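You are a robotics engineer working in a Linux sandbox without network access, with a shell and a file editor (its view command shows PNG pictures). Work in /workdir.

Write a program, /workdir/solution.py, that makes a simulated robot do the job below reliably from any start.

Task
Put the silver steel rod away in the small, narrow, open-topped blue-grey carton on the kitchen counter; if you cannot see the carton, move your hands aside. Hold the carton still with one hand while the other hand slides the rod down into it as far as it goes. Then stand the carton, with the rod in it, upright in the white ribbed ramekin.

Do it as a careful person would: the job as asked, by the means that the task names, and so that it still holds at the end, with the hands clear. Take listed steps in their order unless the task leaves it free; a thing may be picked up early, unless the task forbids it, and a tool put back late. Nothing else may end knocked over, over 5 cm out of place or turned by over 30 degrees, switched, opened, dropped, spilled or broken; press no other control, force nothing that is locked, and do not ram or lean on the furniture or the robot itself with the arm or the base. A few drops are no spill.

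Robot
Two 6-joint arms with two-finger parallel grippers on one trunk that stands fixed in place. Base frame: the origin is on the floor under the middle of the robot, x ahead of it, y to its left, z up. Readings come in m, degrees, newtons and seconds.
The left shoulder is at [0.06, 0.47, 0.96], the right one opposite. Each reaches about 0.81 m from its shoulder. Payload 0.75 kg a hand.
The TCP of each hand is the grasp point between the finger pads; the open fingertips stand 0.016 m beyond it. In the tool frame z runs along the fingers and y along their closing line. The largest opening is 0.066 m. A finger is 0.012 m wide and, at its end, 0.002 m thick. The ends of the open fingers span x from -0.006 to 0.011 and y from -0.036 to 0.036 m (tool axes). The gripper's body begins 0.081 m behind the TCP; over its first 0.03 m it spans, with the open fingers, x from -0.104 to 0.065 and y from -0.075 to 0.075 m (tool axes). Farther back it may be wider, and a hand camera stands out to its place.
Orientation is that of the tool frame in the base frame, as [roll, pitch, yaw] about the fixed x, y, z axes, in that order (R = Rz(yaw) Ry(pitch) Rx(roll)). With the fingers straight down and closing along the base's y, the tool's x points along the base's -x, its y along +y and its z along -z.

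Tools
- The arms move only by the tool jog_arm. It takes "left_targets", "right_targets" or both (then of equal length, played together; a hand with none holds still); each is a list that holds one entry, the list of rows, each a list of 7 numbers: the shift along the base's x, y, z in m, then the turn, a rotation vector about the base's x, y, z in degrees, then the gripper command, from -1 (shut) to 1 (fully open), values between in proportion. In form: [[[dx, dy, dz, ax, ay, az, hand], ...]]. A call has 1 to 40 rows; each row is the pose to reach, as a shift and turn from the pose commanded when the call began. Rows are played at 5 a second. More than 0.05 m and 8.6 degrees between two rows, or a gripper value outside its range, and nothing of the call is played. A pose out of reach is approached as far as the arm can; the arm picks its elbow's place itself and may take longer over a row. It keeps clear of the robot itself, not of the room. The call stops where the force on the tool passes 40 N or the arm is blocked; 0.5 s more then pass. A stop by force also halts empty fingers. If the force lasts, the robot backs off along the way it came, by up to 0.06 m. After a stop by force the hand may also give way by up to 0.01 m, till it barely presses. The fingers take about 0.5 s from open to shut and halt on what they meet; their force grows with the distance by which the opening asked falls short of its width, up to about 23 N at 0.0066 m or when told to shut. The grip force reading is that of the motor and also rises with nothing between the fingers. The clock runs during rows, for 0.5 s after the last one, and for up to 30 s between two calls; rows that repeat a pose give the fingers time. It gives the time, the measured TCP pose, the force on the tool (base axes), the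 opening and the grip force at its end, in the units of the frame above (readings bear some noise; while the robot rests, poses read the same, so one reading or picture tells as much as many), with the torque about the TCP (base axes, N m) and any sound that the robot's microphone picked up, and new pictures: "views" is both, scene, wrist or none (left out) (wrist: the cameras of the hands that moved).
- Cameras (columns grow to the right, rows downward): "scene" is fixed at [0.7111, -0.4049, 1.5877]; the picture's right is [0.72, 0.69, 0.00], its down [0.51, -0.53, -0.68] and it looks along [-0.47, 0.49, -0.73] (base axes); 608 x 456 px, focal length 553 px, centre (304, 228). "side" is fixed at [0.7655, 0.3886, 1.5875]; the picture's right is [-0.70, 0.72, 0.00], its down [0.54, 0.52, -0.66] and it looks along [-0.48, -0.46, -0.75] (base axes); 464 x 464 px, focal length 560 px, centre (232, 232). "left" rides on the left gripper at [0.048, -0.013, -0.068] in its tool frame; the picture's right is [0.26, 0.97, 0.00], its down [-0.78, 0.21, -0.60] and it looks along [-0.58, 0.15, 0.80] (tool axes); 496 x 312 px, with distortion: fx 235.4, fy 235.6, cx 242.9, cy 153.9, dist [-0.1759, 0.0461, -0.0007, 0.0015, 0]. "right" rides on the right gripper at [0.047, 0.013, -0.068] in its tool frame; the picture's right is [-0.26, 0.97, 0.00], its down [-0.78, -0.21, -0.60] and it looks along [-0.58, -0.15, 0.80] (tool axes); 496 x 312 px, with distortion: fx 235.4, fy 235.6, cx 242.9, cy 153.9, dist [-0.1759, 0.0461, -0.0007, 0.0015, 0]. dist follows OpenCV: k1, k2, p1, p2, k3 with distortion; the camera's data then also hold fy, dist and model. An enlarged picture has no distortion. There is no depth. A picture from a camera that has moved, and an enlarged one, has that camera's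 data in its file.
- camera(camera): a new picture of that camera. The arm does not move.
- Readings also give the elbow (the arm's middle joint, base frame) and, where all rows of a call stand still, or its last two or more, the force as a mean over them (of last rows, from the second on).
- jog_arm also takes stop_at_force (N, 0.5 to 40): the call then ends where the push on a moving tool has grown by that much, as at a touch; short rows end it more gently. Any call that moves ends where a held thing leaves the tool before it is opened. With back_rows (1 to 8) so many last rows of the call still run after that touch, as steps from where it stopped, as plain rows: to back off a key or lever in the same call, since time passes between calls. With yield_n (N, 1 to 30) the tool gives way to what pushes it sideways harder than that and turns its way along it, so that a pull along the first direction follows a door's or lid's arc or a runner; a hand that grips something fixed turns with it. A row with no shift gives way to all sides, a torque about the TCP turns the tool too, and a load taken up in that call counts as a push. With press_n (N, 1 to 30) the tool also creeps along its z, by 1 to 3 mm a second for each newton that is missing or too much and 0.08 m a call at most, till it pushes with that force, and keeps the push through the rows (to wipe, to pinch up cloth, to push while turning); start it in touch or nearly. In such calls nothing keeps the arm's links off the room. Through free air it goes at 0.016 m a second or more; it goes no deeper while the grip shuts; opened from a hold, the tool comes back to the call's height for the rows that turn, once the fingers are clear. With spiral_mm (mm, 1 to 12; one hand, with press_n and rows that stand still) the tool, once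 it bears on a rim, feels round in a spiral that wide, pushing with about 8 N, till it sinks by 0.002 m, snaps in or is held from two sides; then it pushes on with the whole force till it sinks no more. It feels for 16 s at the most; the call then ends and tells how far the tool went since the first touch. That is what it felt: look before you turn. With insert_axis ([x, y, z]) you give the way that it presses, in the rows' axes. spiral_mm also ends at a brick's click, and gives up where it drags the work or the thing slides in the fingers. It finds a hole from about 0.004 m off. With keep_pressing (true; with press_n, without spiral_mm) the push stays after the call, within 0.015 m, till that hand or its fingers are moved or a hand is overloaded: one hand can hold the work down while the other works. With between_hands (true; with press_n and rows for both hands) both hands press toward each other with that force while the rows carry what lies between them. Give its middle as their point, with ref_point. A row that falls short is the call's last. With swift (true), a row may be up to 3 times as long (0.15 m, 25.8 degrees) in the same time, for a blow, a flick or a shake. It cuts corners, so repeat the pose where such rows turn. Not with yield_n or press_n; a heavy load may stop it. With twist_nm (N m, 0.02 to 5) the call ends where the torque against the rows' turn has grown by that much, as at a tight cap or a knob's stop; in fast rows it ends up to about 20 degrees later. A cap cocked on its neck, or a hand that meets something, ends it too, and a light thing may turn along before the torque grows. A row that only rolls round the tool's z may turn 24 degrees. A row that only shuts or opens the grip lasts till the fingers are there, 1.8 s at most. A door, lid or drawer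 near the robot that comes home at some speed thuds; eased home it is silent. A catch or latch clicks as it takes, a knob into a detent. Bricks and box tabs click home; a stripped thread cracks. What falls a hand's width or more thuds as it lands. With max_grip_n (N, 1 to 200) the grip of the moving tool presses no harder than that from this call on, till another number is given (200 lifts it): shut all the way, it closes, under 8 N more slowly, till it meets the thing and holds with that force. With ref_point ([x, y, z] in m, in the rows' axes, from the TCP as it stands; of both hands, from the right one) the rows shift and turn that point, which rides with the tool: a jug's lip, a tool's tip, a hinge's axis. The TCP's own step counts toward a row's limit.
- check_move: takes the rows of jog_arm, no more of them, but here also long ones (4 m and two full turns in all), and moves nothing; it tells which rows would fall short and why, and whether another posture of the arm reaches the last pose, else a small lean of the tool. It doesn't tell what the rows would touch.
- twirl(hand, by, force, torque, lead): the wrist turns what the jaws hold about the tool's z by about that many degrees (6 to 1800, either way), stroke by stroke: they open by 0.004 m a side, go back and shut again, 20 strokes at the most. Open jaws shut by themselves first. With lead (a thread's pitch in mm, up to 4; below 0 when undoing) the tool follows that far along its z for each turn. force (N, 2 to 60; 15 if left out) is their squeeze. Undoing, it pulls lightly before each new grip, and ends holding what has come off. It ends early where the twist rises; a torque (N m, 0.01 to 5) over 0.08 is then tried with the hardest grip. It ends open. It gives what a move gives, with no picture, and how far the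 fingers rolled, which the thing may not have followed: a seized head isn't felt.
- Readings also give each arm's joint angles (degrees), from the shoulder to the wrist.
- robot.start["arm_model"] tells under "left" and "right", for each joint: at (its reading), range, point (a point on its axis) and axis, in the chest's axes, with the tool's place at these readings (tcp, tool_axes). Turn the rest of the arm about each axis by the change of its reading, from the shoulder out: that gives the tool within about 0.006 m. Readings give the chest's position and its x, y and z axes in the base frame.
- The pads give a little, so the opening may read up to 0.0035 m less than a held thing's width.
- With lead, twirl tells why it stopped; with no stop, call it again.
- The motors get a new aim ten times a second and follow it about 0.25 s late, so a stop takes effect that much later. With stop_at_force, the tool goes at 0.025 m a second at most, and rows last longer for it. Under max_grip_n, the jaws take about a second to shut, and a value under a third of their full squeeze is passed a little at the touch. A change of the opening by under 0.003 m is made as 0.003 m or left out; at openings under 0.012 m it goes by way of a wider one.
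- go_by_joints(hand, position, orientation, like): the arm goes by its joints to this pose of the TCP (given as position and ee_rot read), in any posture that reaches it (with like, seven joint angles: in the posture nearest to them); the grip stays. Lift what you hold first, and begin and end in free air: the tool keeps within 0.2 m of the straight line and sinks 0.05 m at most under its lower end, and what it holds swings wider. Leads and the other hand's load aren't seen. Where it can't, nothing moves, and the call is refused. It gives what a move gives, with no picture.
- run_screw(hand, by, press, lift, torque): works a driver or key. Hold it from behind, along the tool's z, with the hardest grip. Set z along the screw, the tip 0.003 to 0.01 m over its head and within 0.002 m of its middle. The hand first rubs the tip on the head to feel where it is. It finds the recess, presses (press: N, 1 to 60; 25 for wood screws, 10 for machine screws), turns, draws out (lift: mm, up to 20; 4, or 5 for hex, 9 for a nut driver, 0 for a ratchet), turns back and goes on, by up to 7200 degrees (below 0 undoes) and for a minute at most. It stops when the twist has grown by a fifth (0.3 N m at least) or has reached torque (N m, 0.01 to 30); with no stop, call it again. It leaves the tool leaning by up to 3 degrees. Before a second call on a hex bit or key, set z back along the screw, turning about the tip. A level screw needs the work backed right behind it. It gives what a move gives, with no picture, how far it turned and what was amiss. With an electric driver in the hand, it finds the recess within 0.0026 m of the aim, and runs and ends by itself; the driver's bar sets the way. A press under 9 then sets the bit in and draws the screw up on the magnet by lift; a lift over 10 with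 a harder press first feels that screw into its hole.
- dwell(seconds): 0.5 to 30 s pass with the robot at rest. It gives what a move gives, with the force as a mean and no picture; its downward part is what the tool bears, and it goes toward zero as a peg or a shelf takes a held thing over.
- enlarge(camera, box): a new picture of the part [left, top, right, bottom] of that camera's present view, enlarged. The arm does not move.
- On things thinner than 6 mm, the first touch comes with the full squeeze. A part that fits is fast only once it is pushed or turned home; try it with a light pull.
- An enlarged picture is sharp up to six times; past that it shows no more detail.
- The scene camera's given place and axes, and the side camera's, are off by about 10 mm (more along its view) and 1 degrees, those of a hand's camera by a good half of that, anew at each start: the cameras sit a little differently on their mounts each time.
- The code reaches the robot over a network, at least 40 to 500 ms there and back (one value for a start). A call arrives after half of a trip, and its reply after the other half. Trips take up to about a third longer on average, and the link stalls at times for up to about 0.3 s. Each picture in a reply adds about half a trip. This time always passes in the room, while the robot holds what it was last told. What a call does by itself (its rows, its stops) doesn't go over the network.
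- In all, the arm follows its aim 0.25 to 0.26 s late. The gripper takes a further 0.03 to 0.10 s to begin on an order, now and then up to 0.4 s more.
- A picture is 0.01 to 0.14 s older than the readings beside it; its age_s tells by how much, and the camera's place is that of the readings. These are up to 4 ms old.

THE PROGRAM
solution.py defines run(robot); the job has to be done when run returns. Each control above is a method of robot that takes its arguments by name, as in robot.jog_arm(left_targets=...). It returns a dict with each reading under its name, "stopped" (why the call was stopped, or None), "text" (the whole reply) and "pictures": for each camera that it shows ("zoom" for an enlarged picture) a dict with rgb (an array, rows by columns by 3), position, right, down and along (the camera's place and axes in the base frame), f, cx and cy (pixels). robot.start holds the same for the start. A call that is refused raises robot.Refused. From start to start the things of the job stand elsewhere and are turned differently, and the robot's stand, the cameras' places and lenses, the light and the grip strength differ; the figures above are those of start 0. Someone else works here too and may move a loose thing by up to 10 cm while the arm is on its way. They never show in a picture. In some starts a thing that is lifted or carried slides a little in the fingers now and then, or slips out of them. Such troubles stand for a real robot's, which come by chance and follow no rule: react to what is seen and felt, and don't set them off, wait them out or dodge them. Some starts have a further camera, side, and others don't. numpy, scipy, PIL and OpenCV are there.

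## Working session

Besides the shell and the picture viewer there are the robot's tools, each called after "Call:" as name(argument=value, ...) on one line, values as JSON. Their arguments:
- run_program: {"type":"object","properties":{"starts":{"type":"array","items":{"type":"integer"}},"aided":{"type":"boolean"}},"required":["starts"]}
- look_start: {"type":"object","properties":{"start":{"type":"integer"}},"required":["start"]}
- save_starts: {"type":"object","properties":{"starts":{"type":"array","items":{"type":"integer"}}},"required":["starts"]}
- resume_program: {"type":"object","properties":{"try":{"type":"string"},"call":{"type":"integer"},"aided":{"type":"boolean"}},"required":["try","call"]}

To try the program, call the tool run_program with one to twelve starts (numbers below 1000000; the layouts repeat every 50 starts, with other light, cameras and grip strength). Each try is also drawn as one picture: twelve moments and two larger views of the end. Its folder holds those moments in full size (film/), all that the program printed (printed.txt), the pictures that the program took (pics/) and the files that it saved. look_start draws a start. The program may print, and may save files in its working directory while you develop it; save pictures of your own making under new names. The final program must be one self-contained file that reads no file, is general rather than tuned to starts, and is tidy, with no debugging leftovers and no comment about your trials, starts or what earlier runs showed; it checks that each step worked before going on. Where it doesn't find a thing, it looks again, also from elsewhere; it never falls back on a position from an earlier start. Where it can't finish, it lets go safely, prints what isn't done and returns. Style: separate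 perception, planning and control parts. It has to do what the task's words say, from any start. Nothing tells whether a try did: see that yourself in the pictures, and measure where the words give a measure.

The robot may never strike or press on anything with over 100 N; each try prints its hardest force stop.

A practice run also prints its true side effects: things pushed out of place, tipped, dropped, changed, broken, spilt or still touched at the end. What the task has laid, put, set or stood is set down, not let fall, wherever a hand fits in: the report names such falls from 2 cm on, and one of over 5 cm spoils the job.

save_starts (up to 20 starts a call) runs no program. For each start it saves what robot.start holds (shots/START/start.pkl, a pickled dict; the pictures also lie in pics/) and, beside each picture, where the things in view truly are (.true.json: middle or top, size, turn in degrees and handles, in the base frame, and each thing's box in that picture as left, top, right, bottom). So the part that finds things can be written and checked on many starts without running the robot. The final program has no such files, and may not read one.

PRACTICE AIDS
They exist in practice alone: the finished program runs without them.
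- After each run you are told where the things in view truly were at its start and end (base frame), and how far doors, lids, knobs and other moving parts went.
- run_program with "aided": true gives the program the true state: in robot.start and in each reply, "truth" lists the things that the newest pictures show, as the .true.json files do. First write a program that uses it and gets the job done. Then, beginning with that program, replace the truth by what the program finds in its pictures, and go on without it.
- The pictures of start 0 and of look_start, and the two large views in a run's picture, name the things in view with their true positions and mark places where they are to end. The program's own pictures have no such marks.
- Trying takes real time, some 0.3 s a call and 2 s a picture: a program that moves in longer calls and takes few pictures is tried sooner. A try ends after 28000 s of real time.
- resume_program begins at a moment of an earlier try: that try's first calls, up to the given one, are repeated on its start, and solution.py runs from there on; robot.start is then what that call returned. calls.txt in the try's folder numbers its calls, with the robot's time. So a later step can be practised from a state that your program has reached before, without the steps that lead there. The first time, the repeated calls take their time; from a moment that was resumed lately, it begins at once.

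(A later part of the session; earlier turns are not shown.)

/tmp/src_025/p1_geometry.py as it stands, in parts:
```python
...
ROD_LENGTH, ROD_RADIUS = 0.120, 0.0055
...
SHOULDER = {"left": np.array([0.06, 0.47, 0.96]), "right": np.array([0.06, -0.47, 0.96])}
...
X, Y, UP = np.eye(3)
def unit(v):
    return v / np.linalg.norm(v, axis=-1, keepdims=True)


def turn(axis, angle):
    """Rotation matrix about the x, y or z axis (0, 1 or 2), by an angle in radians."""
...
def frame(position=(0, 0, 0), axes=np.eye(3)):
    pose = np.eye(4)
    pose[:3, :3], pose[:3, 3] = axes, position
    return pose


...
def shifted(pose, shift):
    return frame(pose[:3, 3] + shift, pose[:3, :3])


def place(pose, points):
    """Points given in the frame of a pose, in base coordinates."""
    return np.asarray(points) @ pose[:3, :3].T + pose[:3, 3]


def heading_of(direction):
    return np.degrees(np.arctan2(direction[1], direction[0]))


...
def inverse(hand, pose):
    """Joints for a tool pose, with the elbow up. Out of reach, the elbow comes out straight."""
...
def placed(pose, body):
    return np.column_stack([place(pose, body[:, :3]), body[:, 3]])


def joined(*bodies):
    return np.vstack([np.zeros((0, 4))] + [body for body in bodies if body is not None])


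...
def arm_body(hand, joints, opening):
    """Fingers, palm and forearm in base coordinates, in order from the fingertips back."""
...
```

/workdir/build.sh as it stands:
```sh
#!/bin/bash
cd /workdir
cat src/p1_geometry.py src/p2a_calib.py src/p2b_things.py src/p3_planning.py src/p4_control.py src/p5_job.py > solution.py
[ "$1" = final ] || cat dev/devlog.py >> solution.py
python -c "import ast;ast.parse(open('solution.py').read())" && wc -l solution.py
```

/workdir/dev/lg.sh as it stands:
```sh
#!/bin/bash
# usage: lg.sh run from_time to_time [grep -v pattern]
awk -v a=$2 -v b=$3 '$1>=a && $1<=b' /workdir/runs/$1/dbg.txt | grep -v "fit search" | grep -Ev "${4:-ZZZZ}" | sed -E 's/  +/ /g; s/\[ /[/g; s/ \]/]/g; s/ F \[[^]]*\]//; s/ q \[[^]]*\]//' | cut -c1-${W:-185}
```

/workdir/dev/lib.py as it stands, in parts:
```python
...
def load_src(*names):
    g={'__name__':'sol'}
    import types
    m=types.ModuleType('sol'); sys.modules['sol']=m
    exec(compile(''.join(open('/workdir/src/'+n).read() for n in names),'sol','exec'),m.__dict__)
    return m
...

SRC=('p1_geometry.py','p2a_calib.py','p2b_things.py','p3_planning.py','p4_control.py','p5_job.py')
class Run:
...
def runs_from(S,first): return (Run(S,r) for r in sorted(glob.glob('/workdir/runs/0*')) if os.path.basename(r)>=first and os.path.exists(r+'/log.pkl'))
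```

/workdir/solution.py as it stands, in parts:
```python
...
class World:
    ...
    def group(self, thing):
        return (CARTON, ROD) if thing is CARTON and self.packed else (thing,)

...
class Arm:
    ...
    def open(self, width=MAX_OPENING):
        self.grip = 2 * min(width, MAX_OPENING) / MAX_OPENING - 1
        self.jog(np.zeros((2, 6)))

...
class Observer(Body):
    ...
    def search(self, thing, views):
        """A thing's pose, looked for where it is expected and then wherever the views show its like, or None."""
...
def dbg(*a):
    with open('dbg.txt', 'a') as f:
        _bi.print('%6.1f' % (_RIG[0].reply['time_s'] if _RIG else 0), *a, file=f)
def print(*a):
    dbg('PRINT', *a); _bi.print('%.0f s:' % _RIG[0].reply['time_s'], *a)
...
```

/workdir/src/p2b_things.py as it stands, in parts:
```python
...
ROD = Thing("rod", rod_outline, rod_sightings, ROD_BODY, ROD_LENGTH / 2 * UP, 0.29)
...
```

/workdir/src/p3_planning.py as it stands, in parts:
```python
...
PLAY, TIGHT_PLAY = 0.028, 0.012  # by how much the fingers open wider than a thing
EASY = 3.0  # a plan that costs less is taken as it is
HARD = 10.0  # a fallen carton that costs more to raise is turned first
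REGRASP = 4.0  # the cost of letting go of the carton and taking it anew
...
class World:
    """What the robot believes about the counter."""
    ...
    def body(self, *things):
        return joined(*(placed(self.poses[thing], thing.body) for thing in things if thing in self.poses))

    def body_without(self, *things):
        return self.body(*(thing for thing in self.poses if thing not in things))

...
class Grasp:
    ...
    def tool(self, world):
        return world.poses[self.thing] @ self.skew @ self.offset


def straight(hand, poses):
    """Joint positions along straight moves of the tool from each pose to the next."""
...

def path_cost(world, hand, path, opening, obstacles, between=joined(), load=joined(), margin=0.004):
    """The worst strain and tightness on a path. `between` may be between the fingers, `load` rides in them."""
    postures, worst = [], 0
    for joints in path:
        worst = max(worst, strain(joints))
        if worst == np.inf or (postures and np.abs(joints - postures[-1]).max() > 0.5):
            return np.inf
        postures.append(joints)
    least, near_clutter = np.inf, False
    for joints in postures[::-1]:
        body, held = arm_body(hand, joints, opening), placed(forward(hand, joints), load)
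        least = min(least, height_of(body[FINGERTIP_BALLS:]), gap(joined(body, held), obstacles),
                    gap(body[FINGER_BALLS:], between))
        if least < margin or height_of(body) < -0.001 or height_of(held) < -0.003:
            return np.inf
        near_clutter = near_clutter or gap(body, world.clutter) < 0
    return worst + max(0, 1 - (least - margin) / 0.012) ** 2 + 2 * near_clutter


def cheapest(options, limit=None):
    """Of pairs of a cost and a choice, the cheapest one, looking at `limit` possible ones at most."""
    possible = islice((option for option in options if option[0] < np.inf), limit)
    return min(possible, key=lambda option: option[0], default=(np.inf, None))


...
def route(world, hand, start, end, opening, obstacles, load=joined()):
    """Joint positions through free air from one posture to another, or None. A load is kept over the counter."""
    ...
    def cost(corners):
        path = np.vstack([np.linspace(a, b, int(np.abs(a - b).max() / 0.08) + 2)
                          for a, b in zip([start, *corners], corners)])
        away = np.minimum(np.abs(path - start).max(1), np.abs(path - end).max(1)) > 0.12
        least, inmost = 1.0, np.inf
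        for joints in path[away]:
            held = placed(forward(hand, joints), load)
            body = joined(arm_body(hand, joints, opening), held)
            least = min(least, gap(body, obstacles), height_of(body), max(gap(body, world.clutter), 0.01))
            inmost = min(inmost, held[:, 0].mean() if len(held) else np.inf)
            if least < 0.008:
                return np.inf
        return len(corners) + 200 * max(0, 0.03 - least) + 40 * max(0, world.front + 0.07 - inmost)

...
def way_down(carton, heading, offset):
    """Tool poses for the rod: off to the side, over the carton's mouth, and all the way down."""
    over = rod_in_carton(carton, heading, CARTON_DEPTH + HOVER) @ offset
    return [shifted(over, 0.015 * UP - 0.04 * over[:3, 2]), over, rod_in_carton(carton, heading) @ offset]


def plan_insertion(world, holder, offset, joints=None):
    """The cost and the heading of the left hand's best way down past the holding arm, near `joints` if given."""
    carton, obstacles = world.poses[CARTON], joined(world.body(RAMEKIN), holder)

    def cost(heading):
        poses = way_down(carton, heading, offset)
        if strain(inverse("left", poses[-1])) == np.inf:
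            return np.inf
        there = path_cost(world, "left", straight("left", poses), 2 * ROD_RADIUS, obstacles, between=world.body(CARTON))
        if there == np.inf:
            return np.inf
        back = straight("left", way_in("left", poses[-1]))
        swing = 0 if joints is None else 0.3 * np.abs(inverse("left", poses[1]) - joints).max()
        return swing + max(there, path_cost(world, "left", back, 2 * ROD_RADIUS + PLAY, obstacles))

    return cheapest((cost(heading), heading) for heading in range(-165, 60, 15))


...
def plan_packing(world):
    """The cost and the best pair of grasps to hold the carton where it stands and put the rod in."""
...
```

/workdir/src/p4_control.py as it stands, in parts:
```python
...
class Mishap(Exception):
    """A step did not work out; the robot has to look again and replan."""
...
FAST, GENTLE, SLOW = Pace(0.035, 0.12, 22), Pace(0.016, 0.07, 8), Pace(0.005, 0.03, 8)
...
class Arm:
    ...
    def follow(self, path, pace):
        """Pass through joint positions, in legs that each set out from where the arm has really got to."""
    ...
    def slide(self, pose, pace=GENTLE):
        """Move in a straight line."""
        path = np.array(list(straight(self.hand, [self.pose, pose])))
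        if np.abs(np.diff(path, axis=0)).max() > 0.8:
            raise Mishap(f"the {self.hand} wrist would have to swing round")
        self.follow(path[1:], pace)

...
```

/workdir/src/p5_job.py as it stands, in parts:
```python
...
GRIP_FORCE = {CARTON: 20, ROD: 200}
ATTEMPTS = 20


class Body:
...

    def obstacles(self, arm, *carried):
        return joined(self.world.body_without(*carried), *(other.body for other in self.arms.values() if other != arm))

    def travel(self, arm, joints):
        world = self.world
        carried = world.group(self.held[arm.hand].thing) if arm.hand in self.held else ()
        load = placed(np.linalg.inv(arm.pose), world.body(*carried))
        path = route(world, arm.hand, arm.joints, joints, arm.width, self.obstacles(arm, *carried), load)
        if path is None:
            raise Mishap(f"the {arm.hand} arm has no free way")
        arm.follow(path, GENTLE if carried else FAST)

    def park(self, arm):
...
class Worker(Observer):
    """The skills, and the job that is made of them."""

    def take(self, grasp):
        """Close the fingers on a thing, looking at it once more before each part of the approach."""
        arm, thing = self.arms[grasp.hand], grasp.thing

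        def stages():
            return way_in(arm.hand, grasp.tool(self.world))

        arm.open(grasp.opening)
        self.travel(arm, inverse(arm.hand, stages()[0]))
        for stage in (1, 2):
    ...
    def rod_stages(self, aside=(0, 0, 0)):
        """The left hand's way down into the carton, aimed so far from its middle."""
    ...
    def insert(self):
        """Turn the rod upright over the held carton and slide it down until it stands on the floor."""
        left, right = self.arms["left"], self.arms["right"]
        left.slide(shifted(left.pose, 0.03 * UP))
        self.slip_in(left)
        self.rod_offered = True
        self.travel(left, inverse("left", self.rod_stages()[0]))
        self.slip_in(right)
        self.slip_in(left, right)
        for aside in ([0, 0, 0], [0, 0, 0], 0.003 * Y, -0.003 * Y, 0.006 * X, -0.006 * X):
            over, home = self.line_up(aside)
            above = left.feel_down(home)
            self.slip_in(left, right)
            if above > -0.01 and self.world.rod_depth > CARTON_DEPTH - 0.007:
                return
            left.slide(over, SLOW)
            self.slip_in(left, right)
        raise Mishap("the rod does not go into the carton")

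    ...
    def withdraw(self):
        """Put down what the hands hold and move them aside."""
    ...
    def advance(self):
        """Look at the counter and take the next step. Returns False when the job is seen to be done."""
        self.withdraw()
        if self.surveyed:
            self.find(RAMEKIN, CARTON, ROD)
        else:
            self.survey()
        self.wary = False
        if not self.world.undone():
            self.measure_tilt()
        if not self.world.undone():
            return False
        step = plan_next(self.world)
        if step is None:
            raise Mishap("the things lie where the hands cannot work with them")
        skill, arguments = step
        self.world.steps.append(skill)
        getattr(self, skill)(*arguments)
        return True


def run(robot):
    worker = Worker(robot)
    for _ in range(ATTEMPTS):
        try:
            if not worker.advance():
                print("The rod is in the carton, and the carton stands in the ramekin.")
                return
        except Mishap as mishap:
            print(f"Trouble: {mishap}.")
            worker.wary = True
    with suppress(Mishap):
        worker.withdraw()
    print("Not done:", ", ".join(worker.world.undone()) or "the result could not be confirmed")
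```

```bash
cd /workdir; W=200 dev/lg.sh 029_start118 150 720 'fit examine|rss|let_go|withdraw|shift_of|right at|> find|glance' | uniq | sed -E 's/miss \[[^]]*\] \[[^]]*\]//' | head -120
```

```text
 177.4 > close #57 right 
 179.1 < close None 0.0208
 179.1 fit take carton [30, 31] q 0.41 seen 1.55 m 0.34 mid [0.4699 0.088 0.925] z [0.001 -0. 1.] yaw 76 d [-0.6 -0.1 0.] [0. 0. -1.1] TRUE [-5. 1. 0.] 79.0 0
 181.6 > take #61 left rod p-0 w11 c0.0
 186.9 #63 left at [0.3581 0.2612 0.9947]  w 0.0389
 191.0 #66 left at [0.3637 0.2527 0.9618]  w 0.0389
 193.2 #67 left at [0.3691 0.2526 0.9514]  w 0.0389
 197.2 #70 left at [0.3669 0.2528 0.9206]  w 0.0389
 199.7 #71 left at [0.368 0.2515 0.9061]  w 0.0389
 199.7 > close #71 left 
 201.4 < close None 0.01
 201.4 fit take rod [36, 37] q 0.47 seen 0.74 m 0.33 mid [0.3352 0.2508 0.8955] z [-1. -0.004 0.] yaw -90 d [-0.5 -0.4 0.] [0. 0. 0.4] TRUE [-5. 1. -0.] -90.0 90
 201.4 > insert #74 
 205.0 STOPPED time_s: 205.0 | left_position: [0.3707, 0.2466, 0.9395] | left_ee_rot: [-177.4, 0.4, -179.6] | left_ft_force: [-0.3, 0.3, -0.9] | left_ft_torque: [-0.02, -0.26, 0.01] | left_gripper_wid
 205.0 #75 left at [0.3665 0.2516 0.9386]  w 0.0
 205.0 PRINT Trouble: the left arm was stopped: stopped in row 5 (left hand): the held thing left the tool; the commanded pose is now the measured one.
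 210.6 #78 left at [0.3668 0.2513 0.9831]  w 0.0281
 213.3 #79 left at [0.3573 0.2594 1.0331]  w 0.0281
 216.9 #80 left at [0.2722 0.4508 1.1458]  w 0.0281
 216.9 > put_back #80 right
 241.1 #90 left at [0.4025 0.1528 0.9948]  w 0.0659
 246.3 #92 left at [0.2747 0.4507 1.153]  w 0.0659
 263.3 > pack #99 right carton p25 w22 c2.1 left rod p-0 w11 c0.0
 263.3 > take #99 right carton p25 w22 c2.1
 314.2 > close #113 right 
 315.9 < close None 0.0208
 315.9 fit take carton [50, 51] q 0.42 seen 1.54 m 0.35 mid [0.47 0.0899 0.925] z [0.001 -0. 1.] yaw 76 d [-0.9 -0. 0.] [0. 0. -1.7] TRUE [-5. 1. 0.] 78.0 0
 318.2 > take #117 left rod p-0 w11 c0.0
 323.4 #119 left at [0.3574 0.2611 0.9968]  w 0.0389
 327.4 #122 left at [0.3633 0.2565 0.9624]  w 0.0389
 329.6 #123 left at [0.3663 0.2548 0.9523]  w 0.0389
 329.6 PRINT Trouble: the rod is not where it was seen before.
 333.7 #126 left at [0.3648 0.2522 0.9999]  w 0.0389
 336.2 #127 left at [0.3589 0.2615 1.0466]  w 0.0389
 339.7 #128 left at [0.2729 0.4508 1.1465]  w 0.0389
 339.7 > put_back #128 right
 364.1 #138 left at [0.4023 0.1551 0.9996]  w 0.0659
 369.3 #140 left at [0.2733 0.4484 1.1506]  w 0.0659
 386.4 > move #151 left carton p60 w22 c0.0 
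 386.4 > take #151 left carton p60 w22 c0.0
 407.1 #153 left at [0.4686 0.1236 1.0245]  w 0.05
 413.1 #156 left at [0.4748 0.1155 0.9953]  w 0.05
 415.3 #157 left at [0.4764 0.111 0.9883]  w 0.05
 421.2 #160 left at [0.4706 0.0977 0.9548]  w 0.05
 423.5 #161 left at [0.4732 0.0894 0.948]  w 0.05
 425.4 #162 left at [0.4695 0.0914 0.9471]  w 0.05
 427.3 #163 left at [0.47 0.0914 0.9482]  w 0.05
 427.3 > close #163 left 
 428.9 < close None 0.0208
 428.9 fit take carton [72, 73] q 0.45 seen 1.18 m 0.36 mid [0.4711 0.0899 0.925] z [0. -0. 1.] yaw 78 d [1.3 -0.2 0.] [-0. -0. -0.] TRUE [-5. -0. 0.] 78.0 0
 428.9 > carry #166 left 
 432.4 #167 left at [0.4719 0.0913 0.9622]  w 0.0208
 432.4 fit slip_in carton [74, 75] q 0.47 seen 1.14 m 0.38 mid [0.4718 0.0892 0.9389] z [0.001 -0.013 1.] yaw 78 d [-0.4 -0.9 0.4] [0.3 0.7 0.1] TRUE [-5. 0. -0.] 78.0 0
 435.8 #170 left at [0.4594 0.0706 0.9652]  w 0.0205
 435.8 fit slip_in carton [76, 77] q 0.48 seen 1.25 m 0.39 mid [0.46 0.0685 0.9389] z [0.004 0.002 1.] yaw 79 d [1.7 0.4 2.5] [0.3 -0.7 0.1] TRUE [-5. 1. -0.] 80.0 1
 435.8 > feel_down #172 left 
 439.4 #173 left at [0.4579 0.0735 0.958]  w 0.0205
 441.5 #174 left at [0.4603 0.0717 0.9551]  w 0.0205
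 443.6 #175 left at [0.4601 0.0714 0.9535]  w 0.0205
 445.6 #176 left at [0.4599 0.0716 0.9508]  w 0.0205
 447.8 #177 left at [0.4587 0.0718 0.9505]  w 0.0205
 449.9 #178 left at [0.4591 0.0714 0.9502]  w 0.0208
 450.9 < feel_down -0.0010182157102284171 0.0208
 456.4 #182 left at [0.4629 0.0944 0.9817]  w 0.0486
 459.1 #183 left at [0.4536 0.1024 1.0435]  w 0.0486
 464.0 #184 left at [0.2717 0.4513 1.1556]  w 0.0486
 464.0 > pack #190 right carton p25 w22 c2.0 left rod p-0 w11 c0.0
 464.0 > take #190 right carton p25 w22 c2.0
 508.5 > close #203 right 
 510.1 < close None 0.0208
 510.1 fit take carton [88, 89] q 0.40 seen 1.58 m 0.34 mid [0.4584 0.0725 0.925] z [0.004 -0.001 1.] yaw 79 d [-0.2 -0. 0.] [0. -0. -0.4] TRUE [-5. 2. 0.] 80.0 1
 512.6 > take #207 left rod p-0 w11 c0.0
 518.1 #209 left at [0.3916 0.1977 0.9931]  w 0.0386
 522.0 #212 left at [0.4006 0.1917 0.9594]  w 0.0386
 524.4 #213 left at [0.4009 0.1884 0.9529]  w 0.0386
 528.3 #216 left at [0.4023 0.1889 0.9199]  w 0.0386
 530.8 #217 left at [0.4015 0.1883 0.9062]  w 0.0386
 530.8 > close #217 left 
 532.4 < close None 0.01
 532.4 fit take rod [94, 95] q 0.45 seen 0.75 m 0.32 mid [0.3701 0.1891 0.8955] z [-1. 0.024 -0.] yaw -91 d [-0. -0.5 0.] [-0. 0. 0.6] TRUE [-5. 1. -1.] -88.0 90
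 532.4 > insert #220 
 536.0 #221 left at [0.4009 0.1875 0.9366]  w 0.01
 536.0 fit slip_in rod [96, 97] q 0.46 seen 0.76 m 0.33 mid [0.3701 0.1879 0.9244] z [-1. 0.024 -0.02] yaw -8 d [-0.3 -0. 1.2] [0.1 -1.2 0.3] TRUE [-5. 1. -2.] -90.0 90
 536.0 fit slip_in rod [96, 97] q 0.45 seen 0.77 m 0.32 mid [0.3703 0.1882 0.924] z [-0.999 0.027 -0.028] yaw -1 d [-0.5 0.3 1.6] [-0. -1.7 0.5] TRUE [-5. 1. -2.] -90.0 90
 543.3 STOPPED time_s: 543.3 | left_position: [0.3928, 0.1599, 0.9367] | left_ee_rot: [-161.0, -5.4, 157.9] | left_ft_force: [-5.4, 3.1, -0.6] | left_ft_torque: [-0.05, -0.39, 0.09] | left_gripper_wid
 543.3 #224 left at [0.3869 0.1645 0.9343]  w 0.0
 543.3 PRINT Trouble: the left arm was stopped: stopped in row 13 (left hand): the held thing left the tool; the commanded pose is now the measured one.
 548.6 #227 left at [0.3995 0.1747 0.9736]  w 0.0281
 551.4 #228 left at [0.3873 0.1816 1.0282]  w 0.0281
 555.5 #229 left at [0.2727 0.451 1.1512]  w 0.0281
 555.5 > put_back #229 right
 579.0 #239 left at [0.3937 0.1378 0.9994]  w 0.0659
 584.1 #241 left at [0.2727 0.4504 1.1481]  w 0.0659
 600.7 fit rod_in_carton rod [105] q 0.14 seen 1.00 m 0.11 mid [0.46 0.0776 0.9532] z [-0.038 -0.099 -0.994] yaw -102 d [-0.6 2.7 -0.3] [-2.5 -0. -0.] TRUE [97. -73. 57.] 68.0 90
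 600.7 > pack #253 right carton p25 w22 c2.0 left rod p-0 w11 c0.0
 600.7 > take #253 right carton p25 w22 c2.0
 651.5 > close #265 right 
 653.2 < close None 0.0208
 653.2 fit take carton [115, 116] q 0.40 seen 1.58 m 0.33 mid [0.4593 0.0721 0.925] z [0.004 -0.001 1.] yaw 78 d [-0.3 0.2 0.] [-0. -0. -0.8] TRUE [-5. 1. 0.] 79.0 1
 655.5 > take #269 left rod p-0 w11 c0.0
 661.5 #271 left at [0.3792 0.1492 0.9942]  w 0.0389
 665.6 #274 left at [0.3859 0.1424 0.9595]  w 0.0389
 667.8 #275 left at [0.3879 0.1402 0.9549]  w 0.0389
 671.9 #278 left at [0.3872 0.1404 0.9195]  w 0.0389
 674.4 #279 left at [0.3865 0.1414 0.9063]  w 0.0389
 676.3 #280 left at [0.3875 0.1404 0.9064]  w 0.0389
 676.3 > close #280 left 
 678.0 < close None 0.01
 678.0 fit take rod [121, 122] q 0.44 seen 1.05 m 0.35 mid [0.3583 0.1521 0.8955] z [-0.929 0.371 -0.] yaw -112 d [0.2 0.1 0.] [-0. -0. 0.3] TRUE [-5. 1. -1.] 67.0 90
 678.0 > insert #283 
 681.5 #284 left at [0.3885 0.1395 0.9338]  w 0.01
 681.5 fit slip_in rod [123, 124] q 0.40 seen 1.09 m 0.31 mid [0.3588 0.1513 0.9223] z [-0.927 0.375 0.008] yaw 171 d [0.1 -0.3 0.4] [-0.1 0.4 0.3] TRUE [-5. 1. -1.] 68.0 90
 681.5 fit slip_in rod [123, 124] q 0.39 seen 1.09 m 0.31 mid [0.3588 0.1513 0.9222] z [-0.926 0.376 0.008] yaw 124 d [1. -0.3 -4.6] [-0.5 10.7 0.3] TRUE [-5. 1. -1.] 68.0 90
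 692.1 STOPPED time_s: 692.1 | left_position: [0.4122, 0.0864, 1.0444] | left_ee_rot: [-136.6, 16.1, 125.1] | left_ft_force: [10.4, -6.4, 5.4] | left_ft_torque: [0.16, 0.11, -0.15] | left_gripper_widt
 692.1 #288 left at [0.4058 0.0892 1.0394]  w 0.0
 692.1 PRINT Trouble: the left arm was stopped: stopped in row 7 (left hand): the held thing left the tool; the commanded pose is now the measured one.
 694.1 SOUND heard: thud
 700.4 #291 left at [0.2729 0.4514 1.1524]  w 0.0281
 700.4 > put_back #291 right
```

View /workdir/runs/029_start118/film.png

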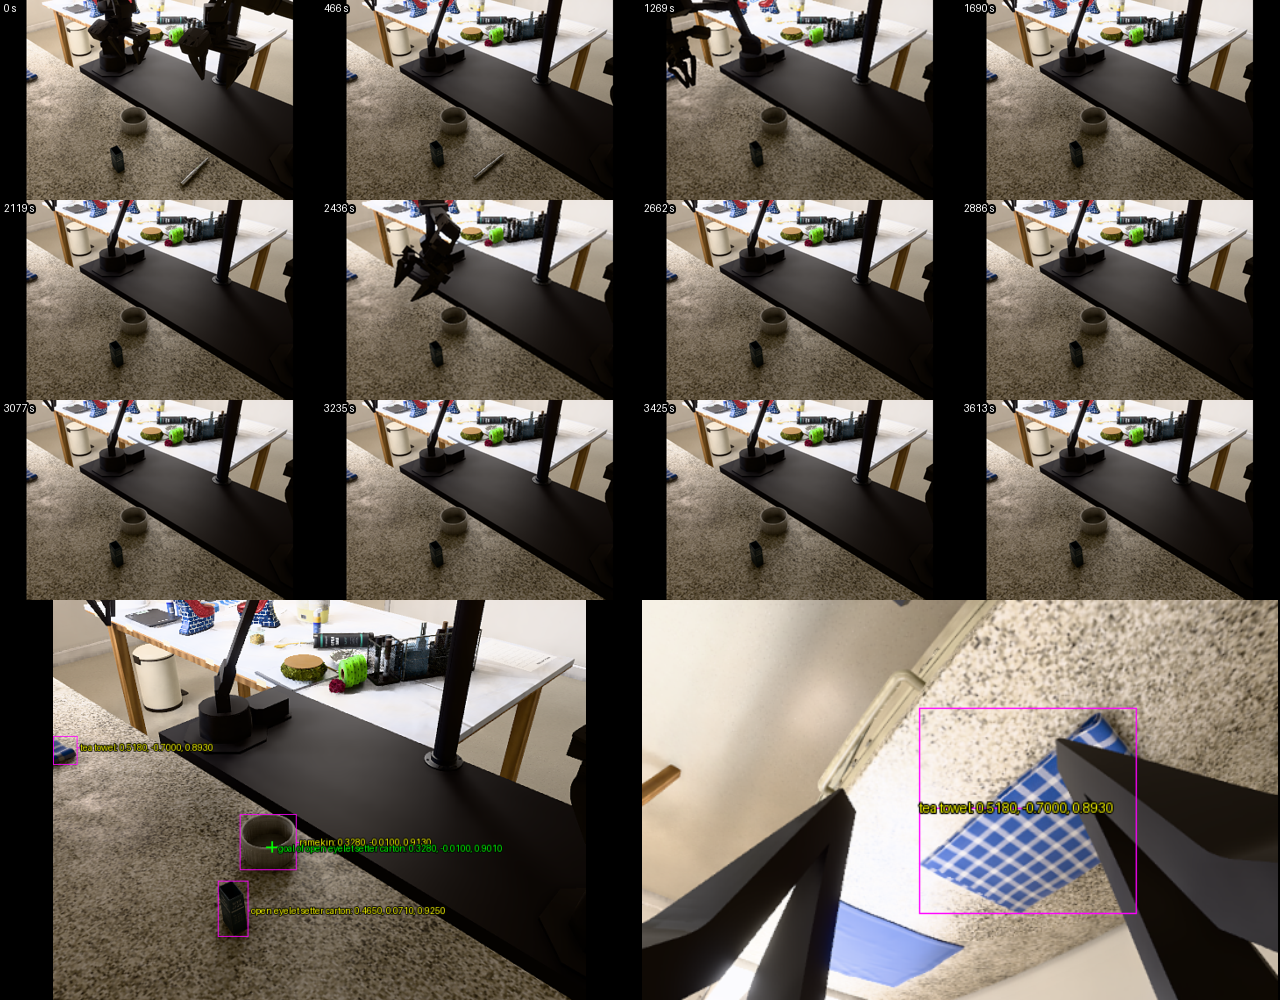

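```bash
cd /workdir; cat > dev/t73.py <<'E'
import glob,re,numpy as np,os
n=0
for r in sorted(glob.glob('runs/0*')):
    if not os.path.exists(r+'/dbg.txt') or os.path.basename(r)<'013': continue
    src=open(r+'/solution.py').read(); forced='DROP_AT' in src
    L=open(r+'/dbg.txt').read().split('\n'); n+=not forced
    for i,l in enumerate(L):
        if 'PRINT' in l and ('left the tool' in l or 'slipped out' in l):
            at=[x for x in L[:i] if ' at [' in x][-1]; cl=[x for x in L[:i] if '< close' in x][-1]
            tk=[x for x in L[:i] if '> take' in x][-1]; thing=tk.split()[5]
            p=np.array(re.search(r'at \[([^]]*)\]',at).group(1).split(),float)
            j=next((k for k in range(i,len(L)) if ' rss ' in L[k] or 'not to be seen' in L[k]),len(L)-1)
            F=[x for x in L[i:j] if re.search('fit (examine|rod_in_carton) '+thing,x)]
            res=''
            if F and 'rss' in L[j]:
                b=max(F,key=lambda x:float(re.search(r' m ([-\d.]+)',x).group(1)))
                q=np.array(re.search(r'mid \[([^]]*)\]',b).group(1).split(),float); res='-> %s d %s front %s'%(q[:2].round(2),((q-p)[:2]*1000).round(),L[j].split()[4])
            else: res='LOST?'
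            print(r[5:].ljust(13),'F' if forced else ' ',thing.ljust(6),'t+%4.1f'%(float(l.split()[0])-float(cl.split()[0])),p.round(3),res)
print(n)
E
python dev/t73.py
```

```text
013_start4      rod    t+ 4.4 [0.426 0.247 0.938] LOST?
014_start11     rod    t+ 3.8 [0.382 0.246 0.938] LOST?
015_start14     rod    t+83.6 [ 0.487 -0.061  1.012] -> [0.45 0.01] d [-33.  67.] front 0.35
015_start14     carton t+ 6.0 [ 0.46  -0.003  0.945] -> [ 0.48 -0.02] d [ 19. -14.] front 0.35
015_start14     carton t+ 8.0 [0.466 0.004 0.94 ] -> [ 0.49 -0.01] d [ 19. -16.] front 0.35
015_start14     carton t+ 4.5 [ 0.464 -0.008  0.97 ] -> [ 0.49 -0.01] d [25. -3.] front 0.35
015_start15     rod    t+67.8 [0.421 0.01  1.   ] -> [0.43 0.01] d [ 7. -2.] front 0.25
016_start14     rod    t+12.1 [0.344 0.217 1.076] -> [0.42 0.17] d [ 77. -49.] front 0.35
016_start20     rod    t+ 2.2 [0.421 0.199 0.939] -> [0.39 0.2 ] d [-31.   0.] front 0.3
017_start30     rod    t+ 7.6 [0.422 0.134 0.974] -> [0.42 0.14] d [-4.  1.] front 0.26
017_start31     rod    t+ 8.6 [0.372 0.189 0.974] -> [0.36 0.19] d [-11.   6.] front 0.25
017_start31     rod    t+80.5 [0.321 0.01  1.   ] -> [0.32 0.02] d [-5.  9.] front 0.25
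017_start31     carton t+ 4.9 [0.318 0.017 1.005] -> [0.3  0.03] d [-18.  15.] front 0.25
018_start35     rod    t+79.1 [0.482 0.07  1.001] -> [0.53 0.15] d [50. 82.] front 0.3
018_start35     carton t+ 4.9 [0.452 0.041 1.003] -> [0.46 0.07] d [ 8. 27.] front 0.3
018_start39     rod    t+ 2.4 [0.453 0.126 0.938] -> [0.43 0.11] d [-25. -12.] front 0.31
019_start35     rod    t+ 2.8 [0.403 0.073 0.935] -> [0.38 0.05] d [-18. -25.] front 0.3
019_start35     rod    t+86.1 [0.453 0.011 1.004] -> [ 0.47 -0.01] d [ 19. -17.] front 0.3
019_start51     rod    t+77.3 [0.48  0.006 1.001] -> [0.48 0.01] d [4. 2.] front 0.36
019_start54     rod    t+ 3.8 [0.425 0.247 0.938] -> [0.4  0.25] d [-26.  -0.] front 0.31
019_start54     rod    t+ 3.9 [0.431 0.247 0.936] -> [0.41 0.24] d [-26. -10.] front 0.31
019_start54     rod    t+16.9 [0.42  0.127 0.975] -> [0.38 0.04] d [-35. -84.] front 0.31
019_start54     rod    t+ 3.8 [0.404 0.034 0.961] -> [0.39 0.04] d [-15.   6.] front 0.31
019_start54     rod    t+ 4.2 [0.41  0.031 0.978] -> [0.41 0.04] d [-5.  7.] front 0.31
019_start55     rod    t+ 9.8 [0.413 0.203 0.939] -> [0.38 0.2 ] d [-31.  -3.] front 0.3
019_start55     rod    t+80.2 [0.442 0.044 1.004] -> [0.45 0.05] d [12.  5.] front 0.3
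020_start60   F rod    t+ 2.8 [0.424 0.15  0.937] -> [0.4  0.15] d [-25.  -4.] front 0.3
020_start61   F rod    t+ 8.7 [0.403 0.179 0.956] -> [0.38 0.18] d [-20.   1.] front 0.26
020_start61   F rod    t+ 2.6 [0.416 0.18  0.937] -> [0.38 0.18] d [-33.   0.] front 0.26
020_start61   F rod    t+108.7 [0.344 0.06  1.004] -> [0.34 0.03] d [  1. -29.] front 0.26
020_start62   F rod    t+ 7.6 [0.456 0.157 0.966] -> [0.45 0.15] d [-11.  -2.] front 0.35
020_start62   F rod    t+75.4 [0.473 0.035 0.999] LOST?
021_start64   F rod    t+ 2.6 [0.47  0.254 0.937] -> [0.44 0.26] d [-27.   4.] front 0.35
021_start66   F rod    t+ 8.6 [0.411 0.16  0.935] -> [0.36 0.12] d [-49. -43.] front 0.3
022_start70     rod    t+15.2 [0.431 0.07  0.985] -> [0.45 0.02] d [ 22. -54.] front 0.3
022_start70     rod    t+ 7.7 [0.472 0.096 0.923] -> [0.45 0.06] d [-18. -32.] front 0.3
022_start70     rod    t+ 2.8 [0.476 0.064 0.921] -> [0.45 0.07] d [-22.   1.] front 0.3
023_start79     rod    t+86.8 [0.461 0.003 1.007] -> [ 0.47 -0.  ] d [ 6. -8.] front 0.31
024_start100    rod    t+10.3 [0.483 0.197 0.955] -> [0.46 0.19] d [-21.  -7.] front 0.36
024_start100    rod    t+ 3.2 [0.48  0.218 0.937] -> [0.46 0.22] d [-24.  -0.] front 0.36
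025_start103    rod    t+11.9 [0.417 0.134 0.95 ] -> [0.38 0.12] d [-33. -15.] front 0.31
028_start112    rod    t+93.0 [0.501 0.033 1.02 ] -> [0.54 0.08] d [40. 48.] front 0.35
028_start112    carton t+ 7.8 [0.511 0.068 0.94 ] -> [0.51 0.05] d [ -1. -19.] front 0.35
028_start115    rod    t+ 9.0 [0.367 0.16  0.937] -> [0.34 0.17] d [-27.  12.] front 0.25
028_start115    rod    t+ 9.0 [0.363 0.129 0.936] -> [0.34 0.13] d [-24.   3.] front 0.25
029_start118    rod    t+ 3.6 [0.366 0.252 0.939] -> [0.33 0.25] d [-32.   3.] front 0.25
029_start118    rod    t+10.9 [0.387 0.164 0.934] -> [0.36 0.15] d [-29. -12.] front 0.25
029_start118    rod    t+14.1 [0.406 0.089 1.039] LOST?
104
```

```bash
cd /workdir; python - <<'E'
import sys; sys.path.insert(0,'dev'); from sub import sub
sub('p3_planning.py','''def plan_insertion(world''','''def way_up(world, start, end, obstacles, load):
    """Tool poses that swing the rod round low over the counter and then tip it upright; none if there is no room.

    The fingers close level all the way, so that a rod that slips falls straight down instead of rolling off.
    """
    axes = turn(2, np.radians(heading_of(end[:3, 1]) - heading_of(start[:3, 1]))) @ start[:3, :3]

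    def option(back, rise):
        poses = [frame([*place(end, -back * UP)[:2], start[2, 3] + rise], axes), end]
        path = straight("left", [start, *poses])
        cost = path_cost(world, "left", path, 2 * ROD_RADIUS, obstacles, load=load, margin=0.012)
        return cost + 3 * back + 30 * rise, poses

    return cheapest(option(*way) for way in product((0.02, 0.06, 0.10), (0, 0.04)))[1] or []


def plan_insertion(world''')
E
cat > dev/t74.py <<'E'
import sys; sys.path.insert(0,'dev')
from lib import *
S=load_src(*SRC); TH={t.name:t for t in (S.CARTON,S.ROD,S.RAMEKIN)}
ok=n=0
for R in runs_from(S,sys.argv[1]):
    for front,clutter,poses in R.L['worlds']:
        w=S.World(front,clutter,{TH[k]:v for k,v in poses.items()})
        if w.packed: continue
        c,pair=S.plan_packing(w)
        if c>4: continue
        hold,pick=pair; holder=S.arm_body('right',S.inverse('right',hold.tool(w)),hold.width)
        start=S.shifted(pick.tool(w),0.03*S.UP); q0=S.inverse('left',start)
        h=S.plan_insertion(w,holder,pick.offset,q0)[1]; end=S.way_down(w.poses[S.CARTON],h,pick.offset)[0]
        load=S.placed(np.linalg.inv(pick.offset),S.ROD.body)
        P=S.way_up(w,start,end,S.joined(w.body_without(S.ROD),holder),load); n+=1; ok+=bool(P)
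        Q=np.degrees(list(S.straight('left',[start,*P])))
        print(R.name,'start',start[:3,3].round(2),'h0 %.0f h1 %.0f'%(S.heading_of(start[:3,1])-90,S.heading_of(end[:3,1])-90),'end',end[:3,3].round(2),(P[0][:3,3].round(2),'elbow>%.0f wrist %.0f..%.0f travel %.0f'%(Q[:,2].min(),Q[:,4].min(),Q[:,4].max(),np.abs(np.diff(Q,axis=0)).max(1).sum())) if P else 'NONE')
print(ok,n)
E
python dev/t74.py 022 > /tmp/t74.txt; tail -1 /tmp/t74.txt; grep NONE /tmp/t74.txt | head -20; grep -v NONE /tmp/t74.txt | awk 'NR%4==0' | cut -c1-170
```

```text
83 85
024_start88 start [0.48 0.14 0.94] h0 39 h1 -105 end [0.48 0.12 1.08] NONE
028_start113 start [0.42 0.2  0.94] h0 -0 h1 -75 end [0.57 0.04 1.08] NONE
022_start70 start [0.48 0.19 0.94] h0 0 h1 -105 end [0.48 0.02 1.08] (array([0.51, 0.11, 0.94]), 'elbow>17 wrist 76..99 travel 193')
022_start71 start [0.48 0.27 0.94] h0 -20 h1 -120 end [0.48 0.08 1.08] (array([0.51, 0.14, 0.94]), 'elbow>28 wrist 76..98 travel 178')
022_start74 start [0.43 0.2  0.94] h0 -1 h1 -90 end [0.52 0.08 1.08] (array([0.52, 0.18, 0.94]), 'elbow>38 wrist 65..89 travel 191')
022_start77 start [0.37 0.2  0.94] h0 1 h1 -105 end [0.47 0.06 1.08] (array([0.5 , 0.16, 0.94]), 'elbow>42 wrist 70..87 travel 205')
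022_start77 start [0.37 0.2  0.94] h0 1 h1 -105 end [0.48 0.07 1.08] (array([0.5 , 0.16, 0.94]), 'elbow>41 wrist 70..87 travel 205')
023_start79 start [0.43 0.15 0.94] h0 -1 h1 -105 end [0.47 0.06 1.08] (array([0.5 , 0.16, 0.94]), 'elbow>41 wrist 78..88 travel 202')
023_start82 start [0.47 0.26 0.94] h0 1 h1 -105 end [0.51 0.09 1.08] (array([0.54, 0.19, 0.94]), 'elbow>31 wrist 75..92 travel 194')
023_start85 start [0.42 0.15 0.94] h0 -1 h1 -105 end [0.49 0.06 1.08] (array([0.52, 0.16, 0.94]), 'elbow>32 wrist 78..91 travel 204')
024_start100 start [0.49 0.22 0.94] h0 3 h1 -105 end [0.51 0.11 1.08] (array([0.53, 0.21, 0.94]), 'elbow>40 wrist 80..88 travel 200')
024_start78 start [0.42 0.15 0.94] h0 0 h1 -120 end [0.4  0.09 1.08] (array([0.43, 0.14, 0.94]), 'elbow>60 wrist 78..95 travel 209')
024_start87 start [0.47 0.19 0.94] h0 41 h1 -105 end [0.52 0.09 1.08] (array([0.54, 0.19, 0.94]), 'elbow>30 wrist 79..92 travel 240')
024_start89 start [0.42 0.2  0.94] h0 0 h1 -105 end [0.5  0.09 1.08] (array([0.53, 0.19, 0.94]), 'elbow>38 wrist 75..89 travel 203')
025_start103 start [0.42 0.2  0.94] h0 0 h1 -105 end [0.5  0.09 1.08] (array([0.53, 0.19, 0.94]), 'elbow>36 wrist 74..90 travel 202')
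025_start105 start [0.42 0.26 0.94] h0 1 h1 -105 end [0.49 0.12 1.08] (array([0.51, 0.18, 0.94]), 'elbow>43 wrist 71..87 travel 195')
025_start108 start [0.37 0.2  0.94] h0 0 h1 -105 end [0.47 0.12 1.08] (array([0.49, 0.18, 0.94]), 'elbow>52 wrist 70..87 travel 204')
028_start110 start [0.46 0.19 0.94] h0 0 h1 -105 end [0.53 0.12 1.08] (array([0.56, 0.21, 0.94]), 'elbow>28 wrist 78..93 travel 203')
028_start114 start [0.47 0.25 0.94] h0 0 h1 -105 end [0.51 0.09 1.08] (array([0.54, 0.18, 0.94]), 'elbow>29 wrist 76..93 travel 193')
028_start116 start [0.41 0.2  0.94] h0 0 h1 -120 end [0.48 0.08 1.08] (array([0.51, 0.14, 0.94]), 'elbow>29 wrist 73..98 travel 210')
029_start119 start [0.4  0.15 0.94] h0 12 h1 -120 end [0.44 0.11 1.08] (array([0.47, 0.17, 0.94]), 'elbow>54 wrist 76..99 travel 226')
029_start122 start [0.38 0.25 0.94] h0 -0 h1 -105 end [0.48 0.12 1.08] (array([0.5 , 0.18, 0.94]), 'elbow>48 wrist 68..87 travel 197')
83 85
```

```bash
cd /workdir; python - <<'E'
import sys; sys.path.insert(0,'dev'); from sub import sub
sub('p3_planning.py','''    def option(back, rise):
        poses = [frame([*place(end, -back * UP)[:2], start[2, 3] + rise], axes), end]
        path = straight("left", [start, *poses])
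        cost = path_cost(world, "left", path, 2 * ROD_RADIUS, obstacles, load=load, margin=0.012)
        return cost + 3 * back + 30 * rise, poses

    return cheapest(option(*way) for way in product((0.02, 0.06, 0.10), (0, 0.04)))[1] or []
''','''    def option(back, nearer, rise):
        x, y, _ = place(end, -back * UP) + nearer * unit(SHOULDER["left"] - end[:3, 3])
        poses = [frame([x, y, start[2, 3] + rise], axes), end]
        path = straight("left", [start, *poses])
        cost = path_cost(world, "left", path, 2 * ROD_RADIUS, obstacles, load=load, margin=0.012)
        return cost + 2 * back + 5 * nearer + 30 * rise, poses

    cost, poses = cheapest(option(*way) for way in product((0.02, 0.07), (0, 0.03, 0.06, 0.09), (0, 0.04)))
    return poses if cost < HARD else []
''')
sub('p3_planning.py','HARD = 10.0  # a fallen carton that costs more to raise is turned first','HARD = 10.0  # a plan that costs more is taken only if there is no other')
sub('p5_job.py','''    def travel(self, arm, joints):
        world = self.world
        carried = world.group(self.held[arm.hand].thing) if arm.hand in self.held else ()
        load = placed(np.linalg.inv(arm.pose), world.body(*carried))
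        path = route(world, arm.hand, arm.joints, joints, arm.width, self.obstacles(arm, *carried), load)
        if path is None:
            raise Mishap(f"the {arm.hand} arm has no free way")
        arm.follow(path, GENTLE if carried else FAST)
''','''    def travel(self, arm, joints):
        path = route(self.world, arm.hand, arm.joints, joints, arm.width, self.obstacles(arm), self.load(arm))
        if path is None:
            raise Mishap(f"the {arm.hand} arm has no free way")
        arm.follow(path, GENTLE if arm.hand in self.held else FAST)
''')
sub('p5_job.py','''    def obstacles(self, arm, *carried):
        return joined(self.world.body_without(*carried), *(other.body for other in self.arms.values() if other != arm))
''','''    def carried(self, arm):
        return self.world.group(self.held[arm.hand].thing) if arm.hand in self.held else ()

    def load(self, arm):
        """The body of what a hand carries, in its tool frame."""
        return placed(np.linalg.inv(arm.pose), self.world.body(*self.carried(arm)))

    def obstacles(self, arm):
        others = (other.body for other in self.arms.values() if other != arm)
        return joined(self.world.body_without(*self.carried(arm)), *others)
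''')
sub('p5_job.py','''        self.travel(left, inverse("left", self.rod_stages()[0]))
''','''        side = self.rod_stages()[0]
        for pose in way_up(self.world, left.pose, side, self.obstacles(left), self.load(left)):
            left.slide(pose)
        self.travel(left, inverse("left", side))
''')
sub('p5_job.py','''ATTEMPTS = 20
''','''ATTEMPTS = 24
PATIENCE = 4  # looks in a row that lead to no step
''')
sub('p5_job.py','''    """The skills, and the job that is made of them."""
''','''    """The skills, and the job that is made of them."""

    idle_looks = 0
''')
sub('p5_job.py','''        self.withdraw()
        if self.surveyed:''','''        self.idle_looks += 1
        self.withdraw()
        if self.surveyed:''')
sub('p5_job.py','''        self.world.steps.append(skill)
''','''        self.world.steps.append(skill)
        self.idle_looks = 0
''')
sub('p5_job.py','''            worker.wary = True
''','''            worker.wary = True
            if worker.idle_looks == PATIENCE:
                break
''')
E
grep -n "obstacles(" src/p5_job.py; python dev/t74.py 022 > /tmp/t74.txt; tail -1 /tmp/t74.txt; grep NONE /tmp/t74.txt | head -20; grep -o 'elbow>[0-9]*' /tmp/t74.txt | cut -d'>' -f2 | sort -n | xargs;  grep -v NONE /tmp/t74.txt | awk 'NR%9==0' | cut -c1-170; ./build.sh
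```

```text
35:    def obstacles(self, arm):
40:        path = route(self.world, arm.hand, arm.joints, joints, arm.width, self.obstacles(arm), self.load(arm))
59:            joints = None if hand in self.held else plan_glance(self.world, hand, point, self.obstacles(arm))
292:        for pose in way_up(self.world, left.pose, side, self.obstacles(left), self.load(left)):
84 85
024_start88 start [0.48 0.14 0.94] h0 39 h1 -105 end [0.48 0.12 1.08] NONE
37 38 38 38 38 38 39 39 39 39 40 40 40 40 40 40 40 40 41 41 41 41 42 42 42 42 42 43 43 43 43 44 44 44 44 44 45 45 45 46 46 46 46 46 46 46 47 47 47 47 47 47 47 47 47 47 48 48 48 48 48 48 48 49 49 49 49 50 50 50 50 50 50 50 51 52 53 54 54 61 61 68 76 78
022_start72 start [0.37 0.25 0.94] h0 0 h1 -105 end [0.48 0.12 1.08] (array([0.5 , 0.19, 0.94]), 'elbow>48 wrist 68..87 travel 198')
022_start77 start [0.37 0.2  0.94] h0 1 h1 -105 end [0.47 0.06 1.08] (array([0.46, 0.1 , 0.94]), 'elbow>40 wrist 70..88 travel 197')
023_start81 start [0.42 0.17 0.94] h0 -4 h1 -30 end [0.27 0.04 1.08] (array([0.21, 0.07, 0.94]), 'elbow>68 wrist 47..76 travel 143')
024_start100 start [0.49 0.22 0.94] h0 3 h1 -105 end [0.51 0.11 1.08] (array([0.5 , 0.2 , 0.94]), 'elbow>50 wrist 80..87 travel 197')
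024_start88 start [0.48 0.2  0.94] h0 0 h1 -105 end [0.48 0.11 1.08] (array([0.5 , 0.18, 0.94]), 'elbow>48 wrist 80..86 travel 196')
025_start104 start [0.43 0.25 0.94] h0 0 h1 -120 end [0.48 0.12 1.08] (array([0.5 , 0.2 , 0.94]), 'elbow>40 wrist 72..101 travel 208')
028_start110 start [0.42 0.15 0.94] h0 -0 h1 -105 end [0.47 0.06 1.08] (array([0.46, 0.1 , 0.94]), 'elbow>40 wrist 75..88 travel 196')
028_start115 start [0.37 0.12 0.94] h0 -23 h1 -120 end [0.44 0.04 1.08] (array([0.45, 0.12, 0.94]), 'elbow>44 wrist 76..91 travel 194')
029_start122 start [0.38 0.25 0.94] h0 -0 h1 -105 end [0.48 0.12 1.08] (array([0.5 , 0.19, 0.94]), 'elbow>49 wrist 68..87 travel 198')
1955 solution.py
```

```bash
cd /workdir; python - <<'E'
import sys; sys.path.insert(0,'dev'); from sub import sub
sub('p3_planning.py','''def path_cost(world''','''def brink(world, x):
    """The cost of holding a thing near the counter's front edge, where a slip would lose it."""
    return 60 * max(0, world.front + 0.08 - x)


def path_cost(world''')
sub('p3_planning.py','40 * max(0, world.front + 0.07 - inmost)','brink(world, inmost)')
sub('p3_planning.py','return cost + 2 * back + 5 * nearer + 30 * rise, poses','return cost + brink(world, x - 0.03) + 2 * back + 5 * nearer + 30 * rise, poses')
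sub('p3_planning.py','''        return swing + max(there, path_cost(world, "left", back, 2 * ROD_RADIUS + PLAY, obstacles))
''','''        worst = max(there, path_cost(world, "left", back, 2 * ROD_RADIUS + PLAY, obstacles))
        return worst + swing + brink(world, poses[0][0, 3])
''')
E
(python dev/t74.py 022 > /tmp/t74.txt & python dev/t33.py 0 40 > /tmp/t33.txt; wait); tail -1 /tmp/t74.txt; grep -E "NONE|start81|start111" /tmp/t74.txt | cut -c1-170; grep -c DONE /tmp/t33.txt; grep -v DONE /tmp/t33.txt | cut -c1-200; awk -F'|' '{print NF-1}' /tmp/t33.txt | sort | uniq -c; ./build.sh
```

```text
84 85
023_start81 start [0.37 0.15 0.94] h0 0 h1 -135 end [0.35 0.05 1.08] (array([0.4 , 0.1 , 0.94]), 'elbow>52 wrist 73..102 travel 220')
023_start81 start [0.42 0.17 0.94] h0 -4 h1 -135 end [0.35 0.05 1.08] (array([0.4 , 0.1 , 0.94]), 'elbow>52 wrist 76..102 travel 210')
024_start88 start [0.48 0.14 0.94] h0 39 h1 -105 end [0.48 0.12 1.08] NONE
028_start111 start [0.38 0.25 0.94] h0 -0 h1 -105 end [0.48 0.06 1.08] (array([0.48, 0.15, 0.94]), 'elbow>46 wrist 69..85 travel 195')
028_start111 start [0.38 0.25 0.94] h0 -0 h1 -105 end [0.48 0.06 1.08] (array([0.48, 0.15, 0.94]), 'elbow>46 wrist 69..85 travel 195')
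40
     12 1
     28 2
1961 solution.py
```

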